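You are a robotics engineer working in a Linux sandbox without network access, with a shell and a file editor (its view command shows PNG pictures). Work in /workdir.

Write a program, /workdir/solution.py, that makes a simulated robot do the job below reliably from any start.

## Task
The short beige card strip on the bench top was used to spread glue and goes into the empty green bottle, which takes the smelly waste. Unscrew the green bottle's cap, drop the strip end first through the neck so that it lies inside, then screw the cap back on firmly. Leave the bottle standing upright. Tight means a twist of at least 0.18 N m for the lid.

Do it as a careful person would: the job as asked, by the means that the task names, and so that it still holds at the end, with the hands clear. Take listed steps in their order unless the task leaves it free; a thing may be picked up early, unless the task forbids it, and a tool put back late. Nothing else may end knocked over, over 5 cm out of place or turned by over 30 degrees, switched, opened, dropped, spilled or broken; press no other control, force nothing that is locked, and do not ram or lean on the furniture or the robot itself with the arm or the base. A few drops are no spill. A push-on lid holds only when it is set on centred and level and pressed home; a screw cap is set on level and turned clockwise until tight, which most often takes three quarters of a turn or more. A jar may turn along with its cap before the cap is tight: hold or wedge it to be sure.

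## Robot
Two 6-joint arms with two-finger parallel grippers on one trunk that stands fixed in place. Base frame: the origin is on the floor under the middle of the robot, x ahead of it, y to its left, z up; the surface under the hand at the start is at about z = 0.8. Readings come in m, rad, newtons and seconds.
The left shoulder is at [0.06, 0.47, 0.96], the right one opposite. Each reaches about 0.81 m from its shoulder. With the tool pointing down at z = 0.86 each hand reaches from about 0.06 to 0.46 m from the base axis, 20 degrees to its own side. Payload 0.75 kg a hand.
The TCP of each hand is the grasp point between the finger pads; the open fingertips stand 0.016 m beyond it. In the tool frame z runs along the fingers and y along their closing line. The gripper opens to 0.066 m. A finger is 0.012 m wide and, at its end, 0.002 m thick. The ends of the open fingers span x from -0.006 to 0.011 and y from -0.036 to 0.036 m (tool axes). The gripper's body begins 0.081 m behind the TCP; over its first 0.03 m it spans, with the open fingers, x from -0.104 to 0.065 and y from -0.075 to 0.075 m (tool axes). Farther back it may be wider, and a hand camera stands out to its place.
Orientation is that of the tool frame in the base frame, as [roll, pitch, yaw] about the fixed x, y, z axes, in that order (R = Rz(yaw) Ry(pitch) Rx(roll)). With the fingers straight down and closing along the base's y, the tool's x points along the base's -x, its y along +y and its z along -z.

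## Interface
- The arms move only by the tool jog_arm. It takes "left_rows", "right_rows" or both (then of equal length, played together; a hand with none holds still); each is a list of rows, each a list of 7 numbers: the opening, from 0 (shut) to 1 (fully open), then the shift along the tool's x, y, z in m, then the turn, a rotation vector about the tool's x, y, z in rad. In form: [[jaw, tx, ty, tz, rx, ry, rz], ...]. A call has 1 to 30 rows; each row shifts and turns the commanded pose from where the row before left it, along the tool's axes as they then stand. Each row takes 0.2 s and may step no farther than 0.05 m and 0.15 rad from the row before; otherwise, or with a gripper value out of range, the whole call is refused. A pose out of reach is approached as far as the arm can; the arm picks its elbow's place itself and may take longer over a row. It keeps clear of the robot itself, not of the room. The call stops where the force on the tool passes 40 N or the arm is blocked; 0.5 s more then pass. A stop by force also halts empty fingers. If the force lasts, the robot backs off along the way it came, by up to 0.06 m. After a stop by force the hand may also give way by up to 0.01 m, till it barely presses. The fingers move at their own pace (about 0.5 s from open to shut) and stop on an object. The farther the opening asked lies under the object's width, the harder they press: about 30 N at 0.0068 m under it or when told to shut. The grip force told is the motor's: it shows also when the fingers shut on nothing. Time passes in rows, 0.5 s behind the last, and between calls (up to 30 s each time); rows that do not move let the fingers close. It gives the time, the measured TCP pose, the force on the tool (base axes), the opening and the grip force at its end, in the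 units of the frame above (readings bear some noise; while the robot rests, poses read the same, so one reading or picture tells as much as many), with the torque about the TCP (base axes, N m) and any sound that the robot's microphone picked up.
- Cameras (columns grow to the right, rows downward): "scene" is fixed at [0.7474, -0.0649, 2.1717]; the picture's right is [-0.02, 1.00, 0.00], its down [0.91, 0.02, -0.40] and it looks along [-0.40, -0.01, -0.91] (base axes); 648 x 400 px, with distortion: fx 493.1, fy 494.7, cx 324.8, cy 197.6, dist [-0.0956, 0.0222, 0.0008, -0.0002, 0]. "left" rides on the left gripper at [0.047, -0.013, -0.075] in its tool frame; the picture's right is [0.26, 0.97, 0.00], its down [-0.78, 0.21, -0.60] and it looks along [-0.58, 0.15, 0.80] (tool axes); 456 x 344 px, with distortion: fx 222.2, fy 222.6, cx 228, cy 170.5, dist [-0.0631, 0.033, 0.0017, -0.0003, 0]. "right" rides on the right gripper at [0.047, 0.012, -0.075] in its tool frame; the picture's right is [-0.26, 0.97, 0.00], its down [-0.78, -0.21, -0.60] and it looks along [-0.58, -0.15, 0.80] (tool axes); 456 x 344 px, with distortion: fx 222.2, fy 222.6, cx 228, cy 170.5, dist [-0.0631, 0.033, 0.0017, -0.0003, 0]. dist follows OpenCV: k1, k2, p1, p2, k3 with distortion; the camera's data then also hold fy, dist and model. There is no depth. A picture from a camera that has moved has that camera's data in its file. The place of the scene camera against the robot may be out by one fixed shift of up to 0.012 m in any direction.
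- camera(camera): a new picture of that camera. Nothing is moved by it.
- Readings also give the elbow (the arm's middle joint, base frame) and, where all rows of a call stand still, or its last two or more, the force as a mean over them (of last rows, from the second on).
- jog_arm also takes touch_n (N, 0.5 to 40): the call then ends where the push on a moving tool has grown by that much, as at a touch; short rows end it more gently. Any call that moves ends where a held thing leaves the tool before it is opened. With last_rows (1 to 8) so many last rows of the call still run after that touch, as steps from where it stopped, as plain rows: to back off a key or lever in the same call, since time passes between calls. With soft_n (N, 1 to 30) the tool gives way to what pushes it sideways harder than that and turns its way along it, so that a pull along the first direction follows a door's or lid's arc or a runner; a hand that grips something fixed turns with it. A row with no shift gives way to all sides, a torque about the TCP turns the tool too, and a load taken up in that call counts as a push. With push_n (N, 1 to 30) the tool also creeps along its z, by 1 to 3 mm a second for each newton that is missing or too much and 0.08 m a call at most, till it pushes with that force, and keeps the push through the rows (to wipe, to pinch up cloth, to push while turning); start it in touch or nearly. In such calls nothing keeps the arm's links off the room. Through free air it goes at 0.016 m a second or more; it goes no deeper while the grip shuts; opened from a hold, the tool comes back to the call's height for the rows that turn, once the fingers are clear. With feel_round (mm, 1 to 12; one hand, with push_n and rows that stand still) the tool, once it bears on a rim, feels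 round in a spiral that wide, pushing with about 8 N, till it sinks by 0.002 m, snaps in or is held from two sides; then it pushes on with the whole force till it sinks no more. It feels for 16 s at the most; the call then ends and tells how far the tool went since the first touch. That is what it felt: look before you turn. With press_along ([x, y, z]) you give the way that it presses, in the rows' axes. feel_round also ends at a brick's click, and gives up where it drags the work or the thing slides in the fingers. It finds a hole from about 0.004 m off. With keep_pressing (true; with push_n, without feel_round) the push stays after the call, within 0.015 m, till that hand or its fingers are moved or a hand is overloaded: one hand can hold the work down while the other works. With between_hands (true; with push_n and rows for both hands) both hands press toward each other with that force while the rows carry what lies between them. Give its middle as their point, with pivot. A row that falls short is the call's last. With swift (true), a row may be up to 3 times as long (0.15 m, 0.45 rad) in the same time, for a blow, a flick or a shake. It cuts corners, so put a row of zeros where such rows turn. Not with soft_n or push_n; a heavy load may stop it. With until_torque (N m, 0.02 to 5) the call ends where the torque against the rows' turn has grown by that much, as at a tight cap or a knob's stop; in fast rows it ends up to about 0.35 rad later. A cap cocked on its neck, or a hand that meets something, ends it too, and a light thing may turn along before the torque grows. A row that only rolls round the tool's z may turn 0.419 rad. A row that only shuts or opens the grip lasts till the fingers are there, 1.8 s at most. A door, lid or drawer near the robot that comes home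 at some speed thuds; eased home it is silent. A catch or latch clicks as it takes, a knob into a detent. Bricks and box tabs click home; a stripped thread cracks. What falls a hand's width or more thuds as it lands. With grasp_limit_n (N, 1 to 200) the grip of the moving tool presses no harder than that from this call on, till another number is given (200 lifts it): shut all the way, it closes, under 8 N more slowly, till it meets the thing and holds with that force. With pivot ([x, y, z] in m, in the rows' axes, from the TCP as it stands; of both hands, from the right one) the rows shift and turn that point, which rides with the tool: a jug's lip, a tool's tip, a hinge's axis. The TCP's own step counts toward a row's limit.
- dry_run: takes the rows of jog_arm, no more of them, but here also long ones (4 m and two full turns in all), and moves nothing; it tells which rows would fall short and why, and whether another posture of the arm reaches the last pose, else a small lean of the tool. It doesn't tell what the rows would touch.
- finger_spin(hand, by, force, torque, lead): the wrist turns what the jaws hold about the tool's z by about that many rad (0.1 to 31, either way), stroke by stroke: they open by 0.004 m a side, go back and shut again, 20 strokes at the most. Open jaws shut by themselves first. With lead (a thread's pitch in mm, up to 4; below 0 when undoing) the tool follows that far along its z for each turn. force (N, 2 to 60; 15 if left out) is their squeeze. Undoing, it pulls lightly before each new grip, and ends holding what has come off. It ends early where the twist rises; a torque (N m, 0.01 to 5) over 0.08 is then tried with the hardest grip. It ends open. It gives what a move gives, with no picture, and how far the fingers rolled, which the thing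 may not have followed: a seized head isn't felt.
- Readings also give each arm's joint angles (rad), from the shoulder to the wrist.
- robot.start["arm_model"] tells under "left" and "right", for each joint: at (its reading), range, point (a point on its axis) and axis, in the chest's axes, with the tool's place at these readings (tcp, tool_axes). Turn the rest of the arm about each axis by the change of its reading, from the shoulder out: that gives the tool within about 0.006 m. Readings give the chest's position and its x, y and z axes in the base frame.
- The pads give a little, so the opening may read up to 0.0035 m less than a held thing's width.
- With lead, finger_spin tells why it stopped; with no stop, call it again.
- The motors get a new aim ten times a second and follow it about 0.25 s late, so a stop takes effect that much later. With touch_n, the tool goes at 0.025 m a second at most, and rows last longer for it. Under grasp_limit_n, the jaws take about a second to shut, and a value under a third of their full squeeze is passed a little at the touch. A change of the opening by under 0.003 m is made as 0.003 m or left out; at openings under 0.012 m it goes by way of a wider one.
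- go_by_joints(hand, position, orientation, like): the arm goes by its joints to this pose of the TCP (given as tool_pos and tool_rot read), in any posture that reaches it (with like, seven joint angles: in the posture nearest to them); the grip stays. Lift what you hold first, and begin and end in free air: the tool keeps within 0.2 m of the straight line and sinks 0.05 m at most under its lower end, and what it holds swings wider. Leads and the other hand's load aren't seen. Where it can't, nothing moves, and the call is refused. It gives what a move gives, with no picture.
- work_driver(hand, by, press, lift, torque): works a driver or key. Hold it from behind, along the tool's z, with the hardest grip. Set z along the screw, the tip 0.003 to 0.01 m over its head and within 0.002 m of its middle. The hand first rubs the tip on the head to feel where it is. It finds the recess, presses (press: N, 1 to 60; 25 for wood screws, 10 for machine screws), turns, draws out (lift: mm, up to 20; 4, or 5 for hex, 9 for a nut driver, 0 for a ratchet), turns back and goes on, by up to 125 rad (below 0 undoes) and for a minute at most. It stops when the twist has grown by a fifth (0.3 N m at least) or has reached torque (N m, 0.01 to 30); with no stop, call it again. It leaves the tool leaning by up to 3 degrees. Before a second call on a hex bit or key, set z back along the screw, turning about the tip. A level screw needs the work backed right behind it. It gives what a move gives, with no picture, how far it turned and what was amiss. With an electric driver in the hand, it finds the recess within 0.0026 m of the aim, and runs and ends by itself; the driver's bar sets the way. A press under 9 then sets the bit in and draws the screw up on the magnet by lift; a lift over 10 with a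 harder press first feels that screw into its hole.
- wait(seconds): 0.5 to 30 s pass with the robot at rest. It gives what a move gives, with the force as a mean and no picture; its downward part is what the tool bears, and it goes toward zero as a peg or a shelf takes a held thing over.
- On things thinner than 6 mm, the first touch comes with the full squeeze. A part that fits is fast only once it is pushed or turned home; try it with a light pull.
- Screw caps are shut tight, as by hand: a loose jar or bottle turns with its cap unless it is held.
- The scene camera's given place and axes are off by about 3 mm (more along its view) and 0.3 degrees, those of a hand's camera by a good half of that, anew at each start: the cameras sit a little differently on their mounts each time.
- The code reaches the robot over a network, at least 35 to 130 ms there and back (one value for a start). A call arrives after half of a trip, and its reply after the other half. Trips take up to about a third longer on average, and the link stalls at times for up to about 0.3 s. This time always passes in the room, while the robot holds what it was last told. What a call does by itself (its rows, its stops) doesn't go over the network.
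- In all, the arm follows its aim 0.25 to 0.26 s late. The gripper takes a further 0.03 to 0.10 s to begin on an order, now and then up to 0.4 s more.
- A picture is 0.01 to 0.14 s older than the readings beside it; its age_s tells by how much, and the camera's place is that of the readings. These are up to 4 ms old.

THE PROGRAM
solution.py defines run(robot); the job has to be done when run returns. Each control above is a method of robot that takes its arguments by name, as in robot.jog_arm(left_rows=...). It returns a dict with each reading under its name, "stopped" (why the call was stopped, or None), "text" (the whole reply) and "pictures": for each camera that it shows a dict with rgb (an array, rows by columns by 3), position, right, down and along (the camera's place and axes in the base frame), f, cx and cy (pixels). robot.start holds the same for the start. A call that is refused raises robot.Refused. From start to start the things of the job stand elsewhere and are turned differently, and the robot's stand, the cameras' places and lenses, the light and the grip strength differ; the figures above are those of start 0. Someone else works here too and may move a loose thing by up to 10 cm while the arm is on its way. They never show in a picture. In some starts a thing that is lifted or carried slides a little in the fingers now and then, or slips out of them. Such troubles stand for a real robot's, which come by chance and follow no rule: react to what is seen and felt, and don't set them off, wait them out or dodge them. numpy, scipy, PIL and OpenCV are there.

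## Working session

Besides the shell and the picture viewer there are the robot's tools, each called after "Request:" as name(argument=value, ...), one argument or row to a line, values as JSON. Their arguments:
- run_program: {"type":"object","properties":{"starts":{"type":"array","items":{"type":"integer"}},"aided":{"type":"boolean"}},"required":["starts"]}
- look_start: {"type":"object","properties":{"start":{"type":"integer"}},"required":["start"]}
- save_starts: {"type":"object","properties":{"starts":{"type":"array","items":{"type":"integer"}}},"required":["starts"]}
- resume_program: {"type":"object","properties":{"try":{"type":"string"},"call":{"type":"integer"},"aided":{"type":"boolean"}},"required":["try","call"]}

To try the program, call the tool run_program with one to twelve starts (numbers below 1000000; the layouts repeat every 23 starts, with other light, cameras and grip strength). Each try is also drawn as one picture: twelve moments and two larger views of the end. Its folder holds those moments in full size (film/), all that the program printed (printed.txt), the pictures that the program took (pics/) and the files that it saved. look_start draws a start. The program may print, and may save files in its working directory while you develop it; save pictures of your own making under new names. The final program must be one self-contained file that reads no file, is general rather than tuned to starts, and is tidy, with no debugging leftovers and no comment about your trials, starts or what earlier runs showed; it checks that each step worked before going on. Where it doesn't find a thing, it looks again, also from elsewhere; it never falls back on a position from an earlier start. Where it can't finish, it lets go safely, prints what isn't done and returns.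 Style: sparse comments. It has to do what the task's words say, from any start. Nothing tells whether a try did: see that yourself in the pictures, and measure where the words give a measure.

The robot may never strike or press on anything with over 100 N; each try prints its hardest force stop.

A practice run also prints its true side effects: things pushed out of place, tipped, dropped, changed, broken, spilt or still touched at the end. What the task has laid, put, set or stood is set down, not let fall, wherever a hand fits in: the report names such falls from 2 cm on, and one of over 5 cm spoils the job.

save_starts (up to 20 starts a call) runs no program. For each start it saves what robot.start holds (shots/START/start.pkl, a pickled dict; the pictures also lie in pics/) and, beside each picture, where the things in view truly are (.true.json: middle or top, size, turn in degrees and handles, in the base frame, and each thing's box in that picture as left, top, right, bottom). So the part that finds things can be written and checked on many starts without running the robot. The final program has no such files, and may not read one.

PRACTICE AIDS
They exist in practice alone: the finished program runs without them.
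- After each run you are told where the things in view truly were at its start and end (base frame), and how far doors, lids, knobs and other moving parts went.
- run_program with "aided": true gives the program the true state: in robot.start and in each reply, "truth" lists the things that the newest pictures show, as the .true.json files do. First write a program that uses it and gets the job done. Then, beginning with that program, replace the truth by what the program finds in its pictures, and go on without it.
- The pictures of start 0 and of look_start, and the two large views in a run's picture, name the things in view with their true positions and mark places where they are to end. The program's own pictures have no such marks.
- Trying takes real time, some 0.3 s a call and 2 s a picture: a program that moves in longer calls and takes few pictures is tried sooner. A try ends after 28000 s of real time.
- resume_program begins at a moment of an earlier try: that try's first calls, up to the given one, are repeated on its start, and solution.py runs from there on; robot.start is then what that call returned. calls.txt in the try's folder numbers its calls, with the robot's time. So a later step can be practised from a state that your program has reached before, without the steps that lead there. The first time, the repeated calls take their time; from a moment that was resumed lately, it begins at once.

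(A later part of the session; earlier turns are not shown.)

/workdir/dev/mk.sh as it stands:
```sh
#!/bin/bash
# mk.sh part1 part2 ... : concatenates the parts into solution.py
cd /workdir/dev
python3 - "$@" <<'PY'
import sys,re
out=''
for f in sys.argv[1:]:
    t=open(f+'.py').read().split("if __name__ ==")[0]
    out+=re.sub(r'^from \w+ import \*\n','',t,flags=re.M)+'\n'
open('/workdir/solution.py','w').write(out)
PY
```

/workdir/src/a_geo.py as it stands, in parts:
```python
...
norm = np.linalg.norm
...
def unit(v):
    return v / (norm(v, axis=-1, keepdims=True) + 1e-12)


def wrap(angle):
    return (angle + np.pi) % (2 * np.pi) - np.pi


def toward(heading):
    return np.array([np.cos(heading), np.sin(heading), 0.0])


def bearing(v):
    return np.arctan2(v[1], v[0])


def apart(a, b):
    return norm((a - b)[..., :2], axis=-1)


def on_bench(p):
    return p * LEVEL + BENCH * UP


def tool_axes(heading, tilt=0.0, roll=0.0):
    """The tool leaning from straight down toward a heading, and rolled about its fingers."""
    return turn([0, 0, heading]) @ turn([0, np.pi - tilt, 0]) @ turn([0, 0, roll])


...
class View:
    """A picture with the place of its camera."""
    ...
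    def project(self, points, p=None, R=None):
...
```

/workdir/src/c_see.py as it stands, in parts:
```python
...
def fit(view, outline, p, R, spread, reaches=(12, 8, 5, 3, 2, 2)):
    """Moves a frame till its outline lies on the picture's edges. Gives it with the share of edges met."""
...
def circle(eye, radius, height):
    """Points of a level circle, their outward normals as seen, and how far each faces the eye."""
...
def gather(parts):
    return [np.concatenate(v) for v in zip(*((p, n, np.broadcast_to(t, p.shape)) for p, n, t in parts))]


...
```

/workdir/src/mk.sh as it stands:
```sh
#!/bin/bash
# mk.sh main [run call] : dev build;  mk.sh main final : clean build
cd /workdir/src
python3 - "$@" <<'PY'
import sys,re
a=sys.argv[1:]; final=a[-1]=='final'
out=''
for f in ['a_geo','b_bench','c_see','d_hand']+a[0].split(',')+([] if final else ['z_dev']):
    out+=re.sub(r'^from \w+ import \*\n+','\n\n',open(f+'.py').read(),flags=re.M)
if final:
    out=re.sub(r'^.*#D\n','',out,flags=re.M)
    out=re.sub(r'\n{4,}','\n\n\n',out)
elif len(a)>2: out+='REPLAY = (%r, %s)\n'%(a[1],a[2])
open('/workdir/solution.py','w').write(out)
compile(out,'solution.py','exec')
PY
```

View /tmp/m.png

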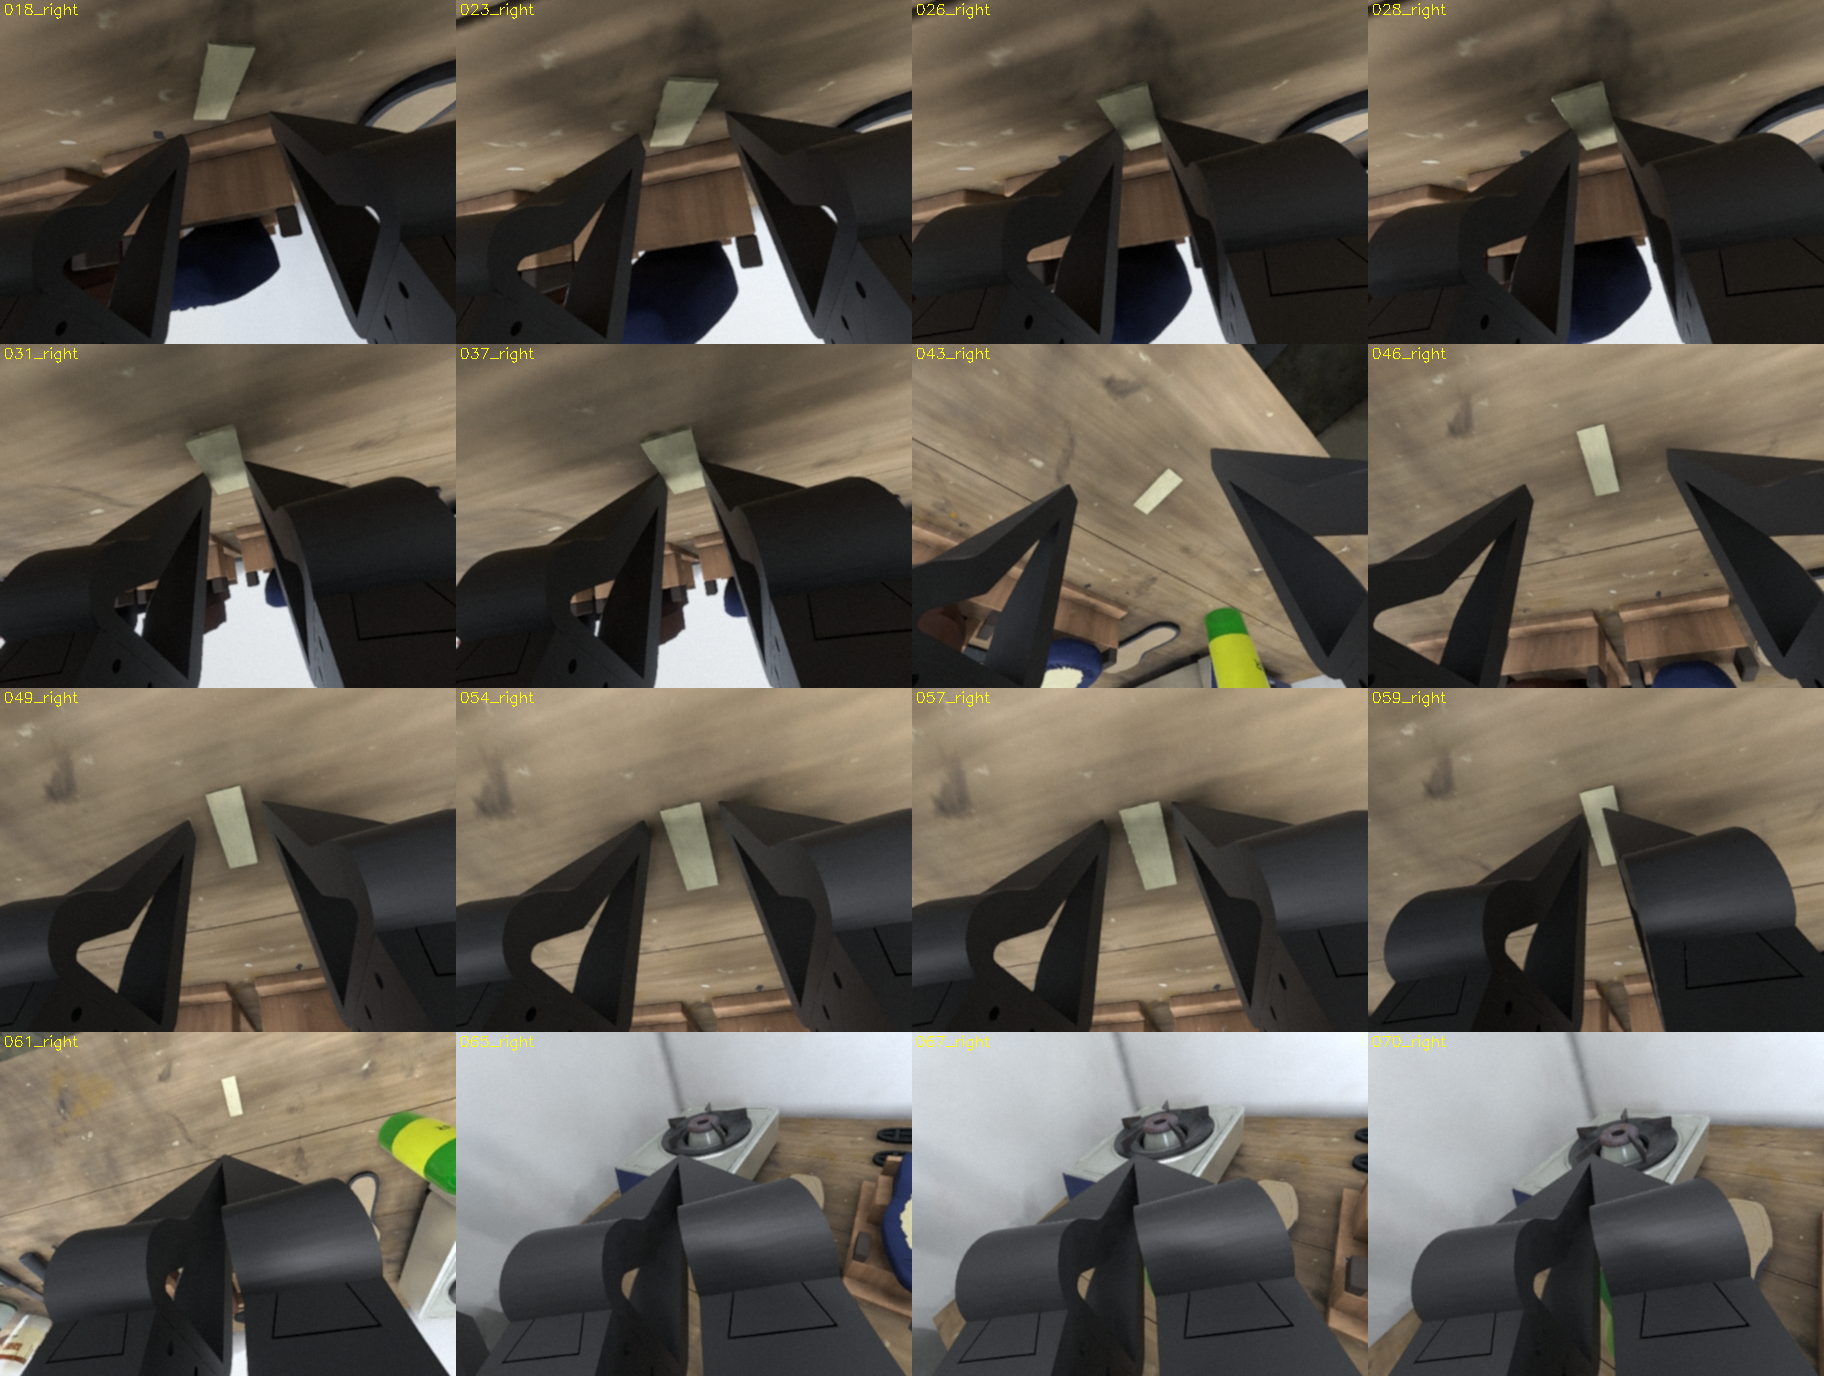

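```bash
cd /workdir/src; cat > dv.py <<'E'
import pickle, json, sys, glob, builtins
builtins.note = print
from d_hand import *
np.set_printoptions(suppress=True, linewidth=200)
def load(run): return pickle.load(open(glob.glob(f'/workdir/runs/{run}*/log.pkl')[0], 'rb'))
def kept(run): return pickle.load(open(glob.glob(f'/workdir/runs/{run}*/kept.pkl')[0], 'rb'))
def reading(log, i): return [x[2] for x in log[:i + 1] if 'left_tool_pos' in x[2]][-1]
def tool(o, side): return np.array(o[side + '_tool_pos']), Rotation.from_euler('xyz', o[side + '_tool_rot']).as_matrix()
def big(v, s=2, gamma=0.8): return cv2.resize(((v.rgb[..., ::-1] / 255) ** gamma * 255).astype(np.uint8), None, fx=s, fy=s, interpolation=cv2.INTER_CUBIC)
def px(u, s): return tuple(np.round((u + .5) * s - .5).astype(int).tolist())
def draw(v, s=2):
    im = big(v, s)
    for u, g in zip(v.dbg['uv'], v.dbg['good']): cv2.circle(im, px(u, s), 1, (255, 0, 255) if g else (0, 0, 255), -1)
    return im
def sheet(ims, cols, out='/tmp/m.png'):
    ims = list(ims)
    while len(ims) % cols: ims.append(ims[0] * 0)
    cv2.imwrite(out, np.vstack([np.hstack(ims[i:i + cols]) for i in range(0, len(ims), cols)]))
E
cat > /tmp/t.py <<'E'
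import sys; sys.path.insert(0,'/workdir/src')
from dv import *
import itertools
BOX=[((-.035,.035),(-.078,.078),(-.125,-.078)),((-.106,.067),(-.04,.04),(-.16,-.078))]
def boxes(im,v,p,R,s):
    for b,col in zip(BOX,((0,255,255),(255,0,255))):
        C=np.array(list(itertools.product(*b)))
        for i in range(8):
            for j in range(i):
                if (C[i]!=C[j]).sum()==1:
                    P=v.project(p+np.linspace(C[i],C[j],8)@R.T); cv2.polylines(im,[np.array([px(u,s) for u in P])],False,col,1)
ims=[]
for run,side in (('014','left'),):
    log=load(run); i=56; v=View(log[i][2]['pictures']['scene']); 
    for side in ('left','right'):
        p,R=tool(reading(log,i),side); im=big(v,4,.5); boxes(im,v,p+[.005,.002,0],R,4); c=px(v.project(p+R@[0,0,-.08]),4)
        im=np.pad(im,((350,350),(350,350),(0,0))); ims.append(im[c[1]:c[1]+688,c[0]:c[0]+700])
for i,st in enumerate((0,9,6,10)):
    s=pickle.load(open(f'/workdir/shots/{st}/start.pkl','rb')); v=View(s['pictures']['scene'])
    p,R=tool(s,'right'); im=big(v,4,.5); boxes(im,v,p,R,4); c=px(v.project(p+R@[0,0,-.08]),4)
    im=np.pad(im,((350,350),(350,350),(0,0))); ims.append(im[c[1]:c[1]+688,c[0]:c[0]+700])
sheet([i for i in ims if i.shape[:2]==(688,700)],3)
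E
python3 /tmp/t.py
```

```text
(no output)
```

View /tmp/m.png

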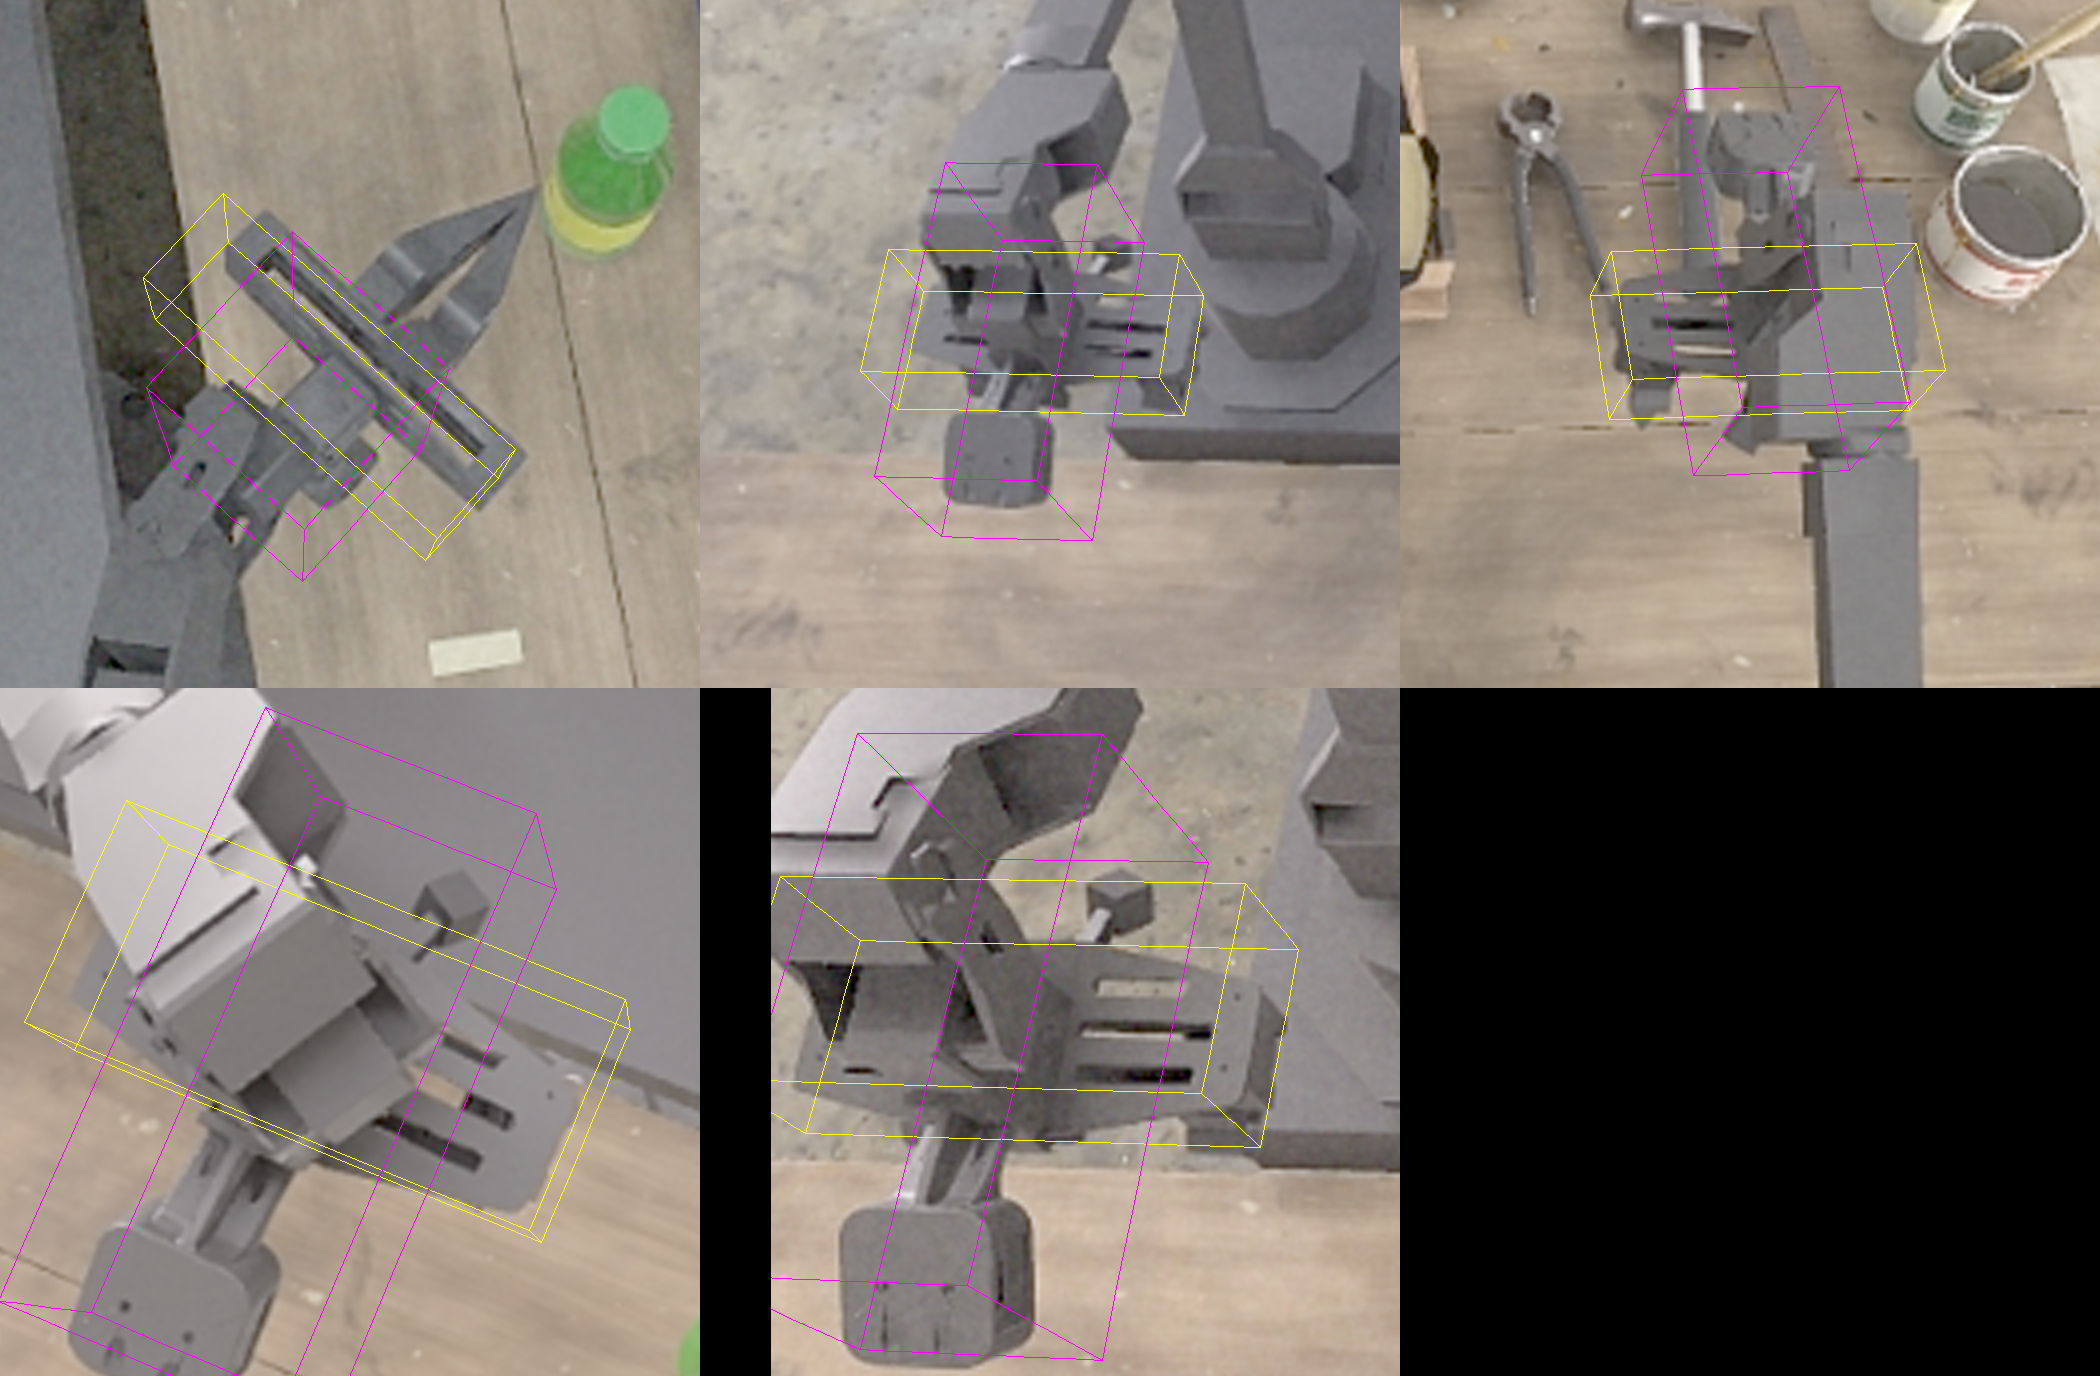

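```bash
cd /workdir/src; cat > /tmp/t.py <<'E'
import sys; sys.path.insert(0,'/workdir/src')
from dv import *
def box(x,y,z): return np.stack(np.meshgrid(*[np.linspace(*v,int((v[1]-v[0])/0.02)+2) for v in (x,y,z)]),-1).reshape(-1,3)
HULL=np.concatenate([box((-.03,.03),(-.075,.075),(-.105,-.081)),box((-.104,.065),(-.025,.025),(-.13,-.081)),box((-.015,.028),(-.05,.05),(-.081,-.04)),box((-.006,.011),(-.025,.025),(-.04,0)),box((-.035,.035),(-.04,.04),(-.24,-.13))])
S={'L':np.array([.06,.47,.96]),'R':np.array([.06,-.47,.96])}
def best(side,c,yaw,foot,back,tilts=(.35,.5,.65),mis=(-.45,-.22,0,.22,.45)):
    out=(-1,)
    for e in (0,np.pi):
      for m in mis:
        for t in tilts:
            h=yaw+e+m; R=tool_axes(h,t); p=c-0.013*toward(yaw+e)-R@[.0075,0,.016]
            if abs(wrap(h-bearing(c-S[side])))>1.9: continue
            w=norm(p-.2*R[:,2]-S[side])
            if w>.592: continue
            P=p+HULL@R.T
            c1=np.maximum(back-P[:,0],P[:,2]-.925).min(); c2=np.maximum(apart(P,foot)-.03,P[:,2]-1.01).min()
            out=max(out,(min(c1,c2),round(c1,3),round(c2,3),round(np.degrees(m)),t,round(w,2)))
    return out
rng=np.random.default_rng(0); L=[]
for i in range(23):
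    T={x['name']:x for x in json.load(open(f'../shots/{i}/pics/000_scene.true.json'))['things']}
    back=.472 if i in (0,4,7,10) else .522
    b=on_bench(np.array(T['thinner bottle']['centre'])); c=on_bench(np.array(T['card strip']['centre'])); y=np.radians(T['card strip']['yaw']); L.append((b,c,y,back))
    print(i,'R',best('R',c,y,b,back)[1:],'L',best('L',c,y,b,back)[1:],'| no bottle R',best('R',c,y,b*9,back)[1:2],'L',best('L',c,y,b*9,back)[1:2])
n=np.zeros(3)
for k in range(300):
    b,c,y,back=L[k%23]
    while 1:
        d=c+rng.uniform(.03,.1)*toward(rng.uniform(0,7))
        if back-.26<d[0]<back-.02: break
    y=rng.uniform(0,7); r,l=best('R',d,y,b*9,back)[0]>.008,best('L',d,y,b*9,back)[0]>.008
    n+=[r,l,r or l]
print(n/300)
E
python3 /tmp/t.py
```

```text
0 R (np.float64(0.025), np.float64(0.013), 26, 0.65, np.float64(0.53)) L (np.float64(0.025), np.float64(0.013), 26, 0.65, np.float64(0.52)) | no bottle R (np.float64(0.029),) L (np.float64(0.029),)
1 R (np.float64(0.02), np.float64(0.024), 26, 0.65, np.float64(0.58)) L (np.float64(0.02), np.float64(0.024), 26, 0.65, np.float64(0.54)) | no bottle R (np.float64(0.02),) L (np.float64(0.02),)
2 R (np.float64(0.064), np.float64(0.045), -26, 0.65, np.float64(0.55)) L (np.float64(0.064), np.float64(0.045), -26, 0.65, np.float64(0.52)) | no bottle R (np.float64(0.064),) L (np.float64(0.064),)
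3 R (np.float64(0.162), np.float64(0.046), 13, 0.65, np.float64(0.4)) L (np.float64(0.188), np.float64(0.038), -26, 0.65, np.float64(0.57)) | no bottle R (np.float64(0.189),) L (np.float64(0.188),)
4 R (np.float64(0.031), np.float64(0.083), -26, 0.65, np.float64(0.5)) L (np.float64(0.019), np.float64(0.025), 13, 0.35, np.float64(0.44)) | no bottle R (np.float64(0.031),) L (np.float64(0.041),)
5 R (np.float64(0.095), np.float64(0.126), -26, 0.65, np.float64(0.52)) L (np.float64(0.103), np.float64(0.036), 26, 0.35, np.float64(0.39)) | no bottle R (np.float64(0.095),) L (np.float64(0.123),)
6 R (np.float64(0.015), np.float64(0.03), 26, 0.35, np.float64(0.57)) L (np.float64(0.019), np.float64(0.02), 13, 0.65, np.float64(0.54)) | no bottle R (np.float64(0.033),) L (np.float64(0.033),)
7 R (np.float64(0.026), np.float64(0.307), -26, 0.65, np.float64(0.38)) L (np.float64(-0.014), np.float64(0.145), 26, 0.65, np.float64(0.55)) | no bottle R (np.float64(0.026),) L (np.float64(-0.014),)
8 R () L (np.float64(-0.006), np.float64(-0.009), 0, 0.65, np.float64(0.44)) | no bottle R () L (np.float64(0.02),)
9 R (np.float64(0.1), np.float64(0.02), 26, 0.65, np.float64(0.5)) L (np.float64(0.1), np.float64(0.02), 26, 0.65, np.float64(0.53)) | no bottle R (np.float64(0.102),) L (np.float64(0.102),)
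10 R (np.float64(0.031), np.float64(0.167), -26, 0.65, np.float64(0.35)) L (np.float64(-0.007), np.float64(0.005), 26, 0.65, np.float64(0.57)) | no bottle R (np.float64(0.031),) L (np.float64(-0.007),)
11 R (np.float64(0.07), np.float64(0.194), 26, 0.65, np.float64(0.47)) L (np.float64(0.07), np.float64(0.194), 26, 0.65, np.float64(0.58)) | no bottle R (np.float64(0.07),) L (np.float64(0.07),)
12 R (np.float64(0.125), np.float64(0.27), -26, 0.65, np.float64(0.38)) L (np.float64(0.12), np.float64(0.133), 26, 0.65, np.float64(0.45)) | no bottle R (np.float64(0.125),) L (np.float64(0.12),)
13 R (np.float64(0.023), np.float64(0.24), 26, 0.65, np.float64(0.53)) L (np.float64(0.023), np.float64(0.24), 26, 0.65, np.float64(0.57)) | no bottle R (np.float64(0.023),) L (np.float64(0.023),)
14 R (np.float64(0.04), np.float64(0.058), 26, 0.65, np.float64(0.49)) L (np.float64(0.038), np.float64(0.043), 13, 0.65, np.float64(0.58)) | no bottle R (np.float64(0.04),) L (np.float64(0.039),)
15 R (np.float64(0.026), np.float64(0.282), -26, 0.65, np.float64(0.4)) L (np.float64(-0.011), np.float64(0.123), 26, 0.65, np.float64(0.59)) | no bottle R (np.float64(0.026),) L (np.float64(-0.011),)
16 R (np.float64(0.104), np.float64(0.286), -26, 0.65, np.float64(0.36)) L (np.float64(0.099), np.float64(0.147), 26, 0.65, np.float64(0.49)) | no bottle R (np.float64(0.104),) L (np.float64(0.099),)
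17 R (np.float64(0.009), np.float64(0.127), -26, 0.65, np.float64(0.56)) L (np.float64(0.036), np.float64(0.029), 26, 0.5, np.float64(0.43)) | no bottle R (np.float64(0.009),) L (np.float64(0.052),)
18 R (np.float64(-0.016), np.float64(0.11), -26, 0.65, np.float64(0.49)) L (np.float64(-0.029), np.float64(-0.013), 26, 0.65, np.float64(0.54)) | no bottle R (np.float64(-0.016),) L (np.float64(-0.029),)
19 R (np.float64(0.09), np.float64(0.184), -26, 0.65, np.float64(0.33)) L (np.float64(0.081), np.float64(0.068), 26, 0.5, np.float64(0.58)) | no bottle R (np.float64(0.09),) L (np.float64(0.088),)
20 R (np.float64(0.016), np.float64(0.051), 26, 0.65, np.float64(0.55)) L (np.float64(0.016), np.float64(0.051), 26, 0.65, np.float64(0.57)) | no bottle R (np.float64(0.016),) L (np.float64(0.016),)
21 R () L (np.float64(0.007), np.float64(-0.021), 0, 0.35, np.float64(0.46)) | no bottle R () L (np.float64(0.032),)
22 R (np.float64(0.097), np.float64(0.065), -26, 0.65, np.float64(0.47)) L (np.float64(0.097), np.float64(0.013), 26, 0.65, np.float64(0.39)) | no bottle R (np.float64(0.097),) L (np.float64(0.097),)
[0.81333333 0.76666667 0.93      ]
```

```bash
cd /workdir/src; cat > /tmp/t.py <<'E'
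import sys; sys.path.insert(0,'/workdir/src')
from dv import *
DARK=np.array([-.5,-.5,-.5])
def finger_outline(eye, gap):
    parts=[]
    for side in (-1,1):
        for a,b,n,k in (((-0.002,0,0.014),(-0.0105,0,-0.032),(0,-1,0),24),((0.0075,0.001,0.016),(-0.002,0,0.016),(0,0,1),0),((0.0075,0.003,0.015),(0.0115,0.0093,-0.005),(0,1,0),12)):
            if not k: continue
            P=(np.linspace(a,b,k)+[0,gap/2,0])*[1,side,1]; d=unit(P[-1]-P[0]); N=unit(np.cross(d,P-eye)); N*=np.sign(N@(np.array(n)*[1,side,1]))[:,None]
            parts.append((P,N,DARK))
    return gather(parts)
ims=[];res={'left':[],'right':[]}
for i in range(40):
    s=pickle.load(open(f'/workdir/shots/{i}/start.pkl','rb'))
    for side in res:
        v=View(s['pictures'][side]); p,R=tool(s,side)
        a,A,q=fit(v,lambda e:finger_outline(e,s[side+'_finger_gap']),p,R,[.002,.002,.001,1e-4,1e-4],(6,4,2,2))
        res[side].append(np.r_[R.T@(a-p)*1e3,q])
        if i<3: ims.append(draw(v,2)[150:600])
for side in res: print(side,np.mean(res[side],0).round(2),np.std(res[side],0).round(2),np.min(res[side],0).round(2))
sheet(ims,2)
E
python3 /tmp/t.py
```

```text
left [ 0.59 -1.01  0.67  0.67] [0.98 0.84 0.59 0.15] [-1.72 -2.34 -0.29  0.25]
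right [1.16 0.62 0.62 0.72] [1.12 1.03 0.48 0.09] [-1.72 -1.77 -0.87  0.4 ]
```

View /tmp/m.png

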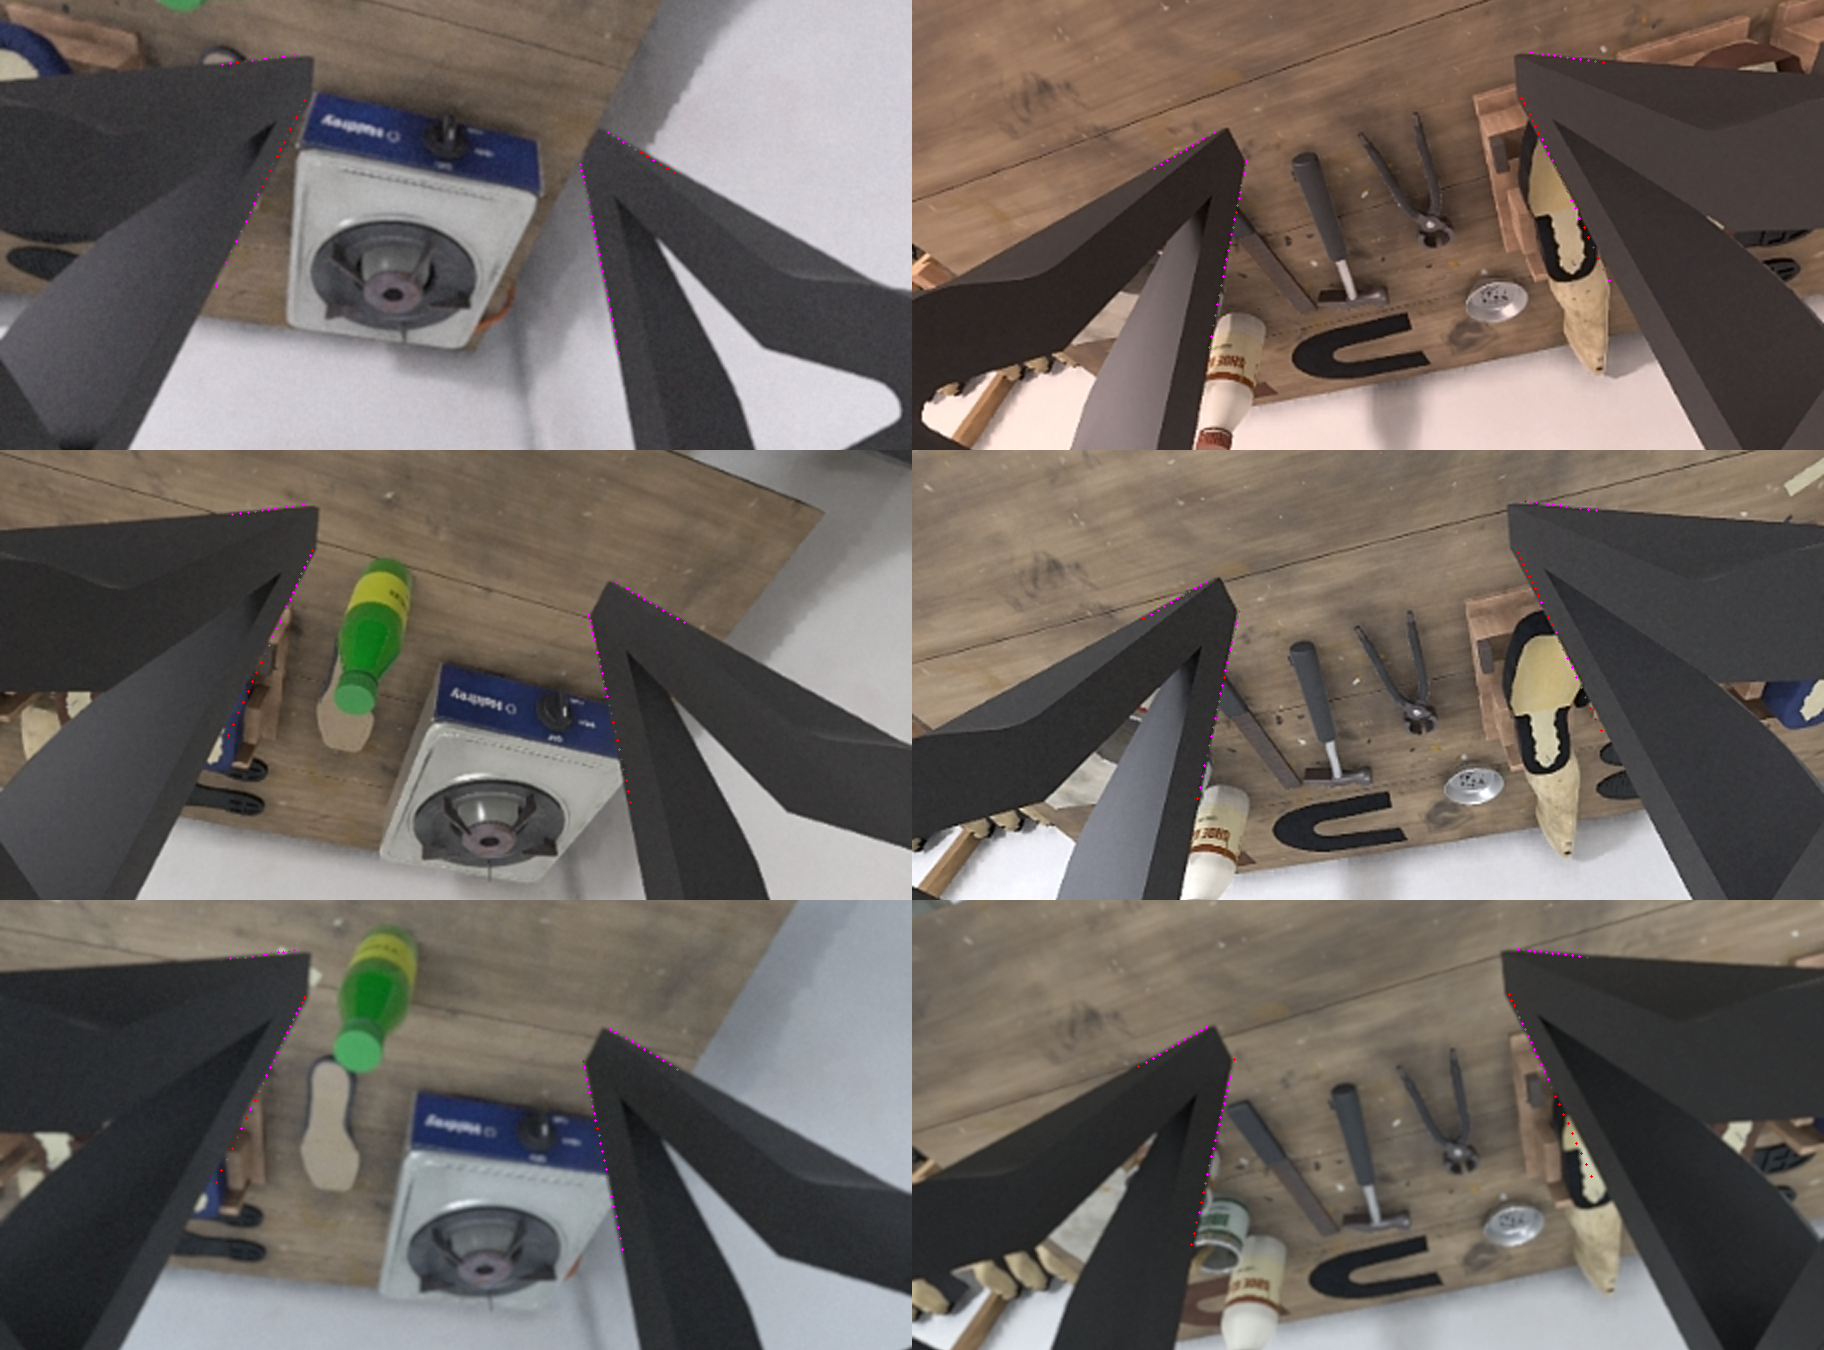

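```bash
cd /workdir && cat mk.sh && wc -l src/* && cat src/a_geo.py src/b_bench.py
```

```text
cat: mk.sh: No such file or directory
```

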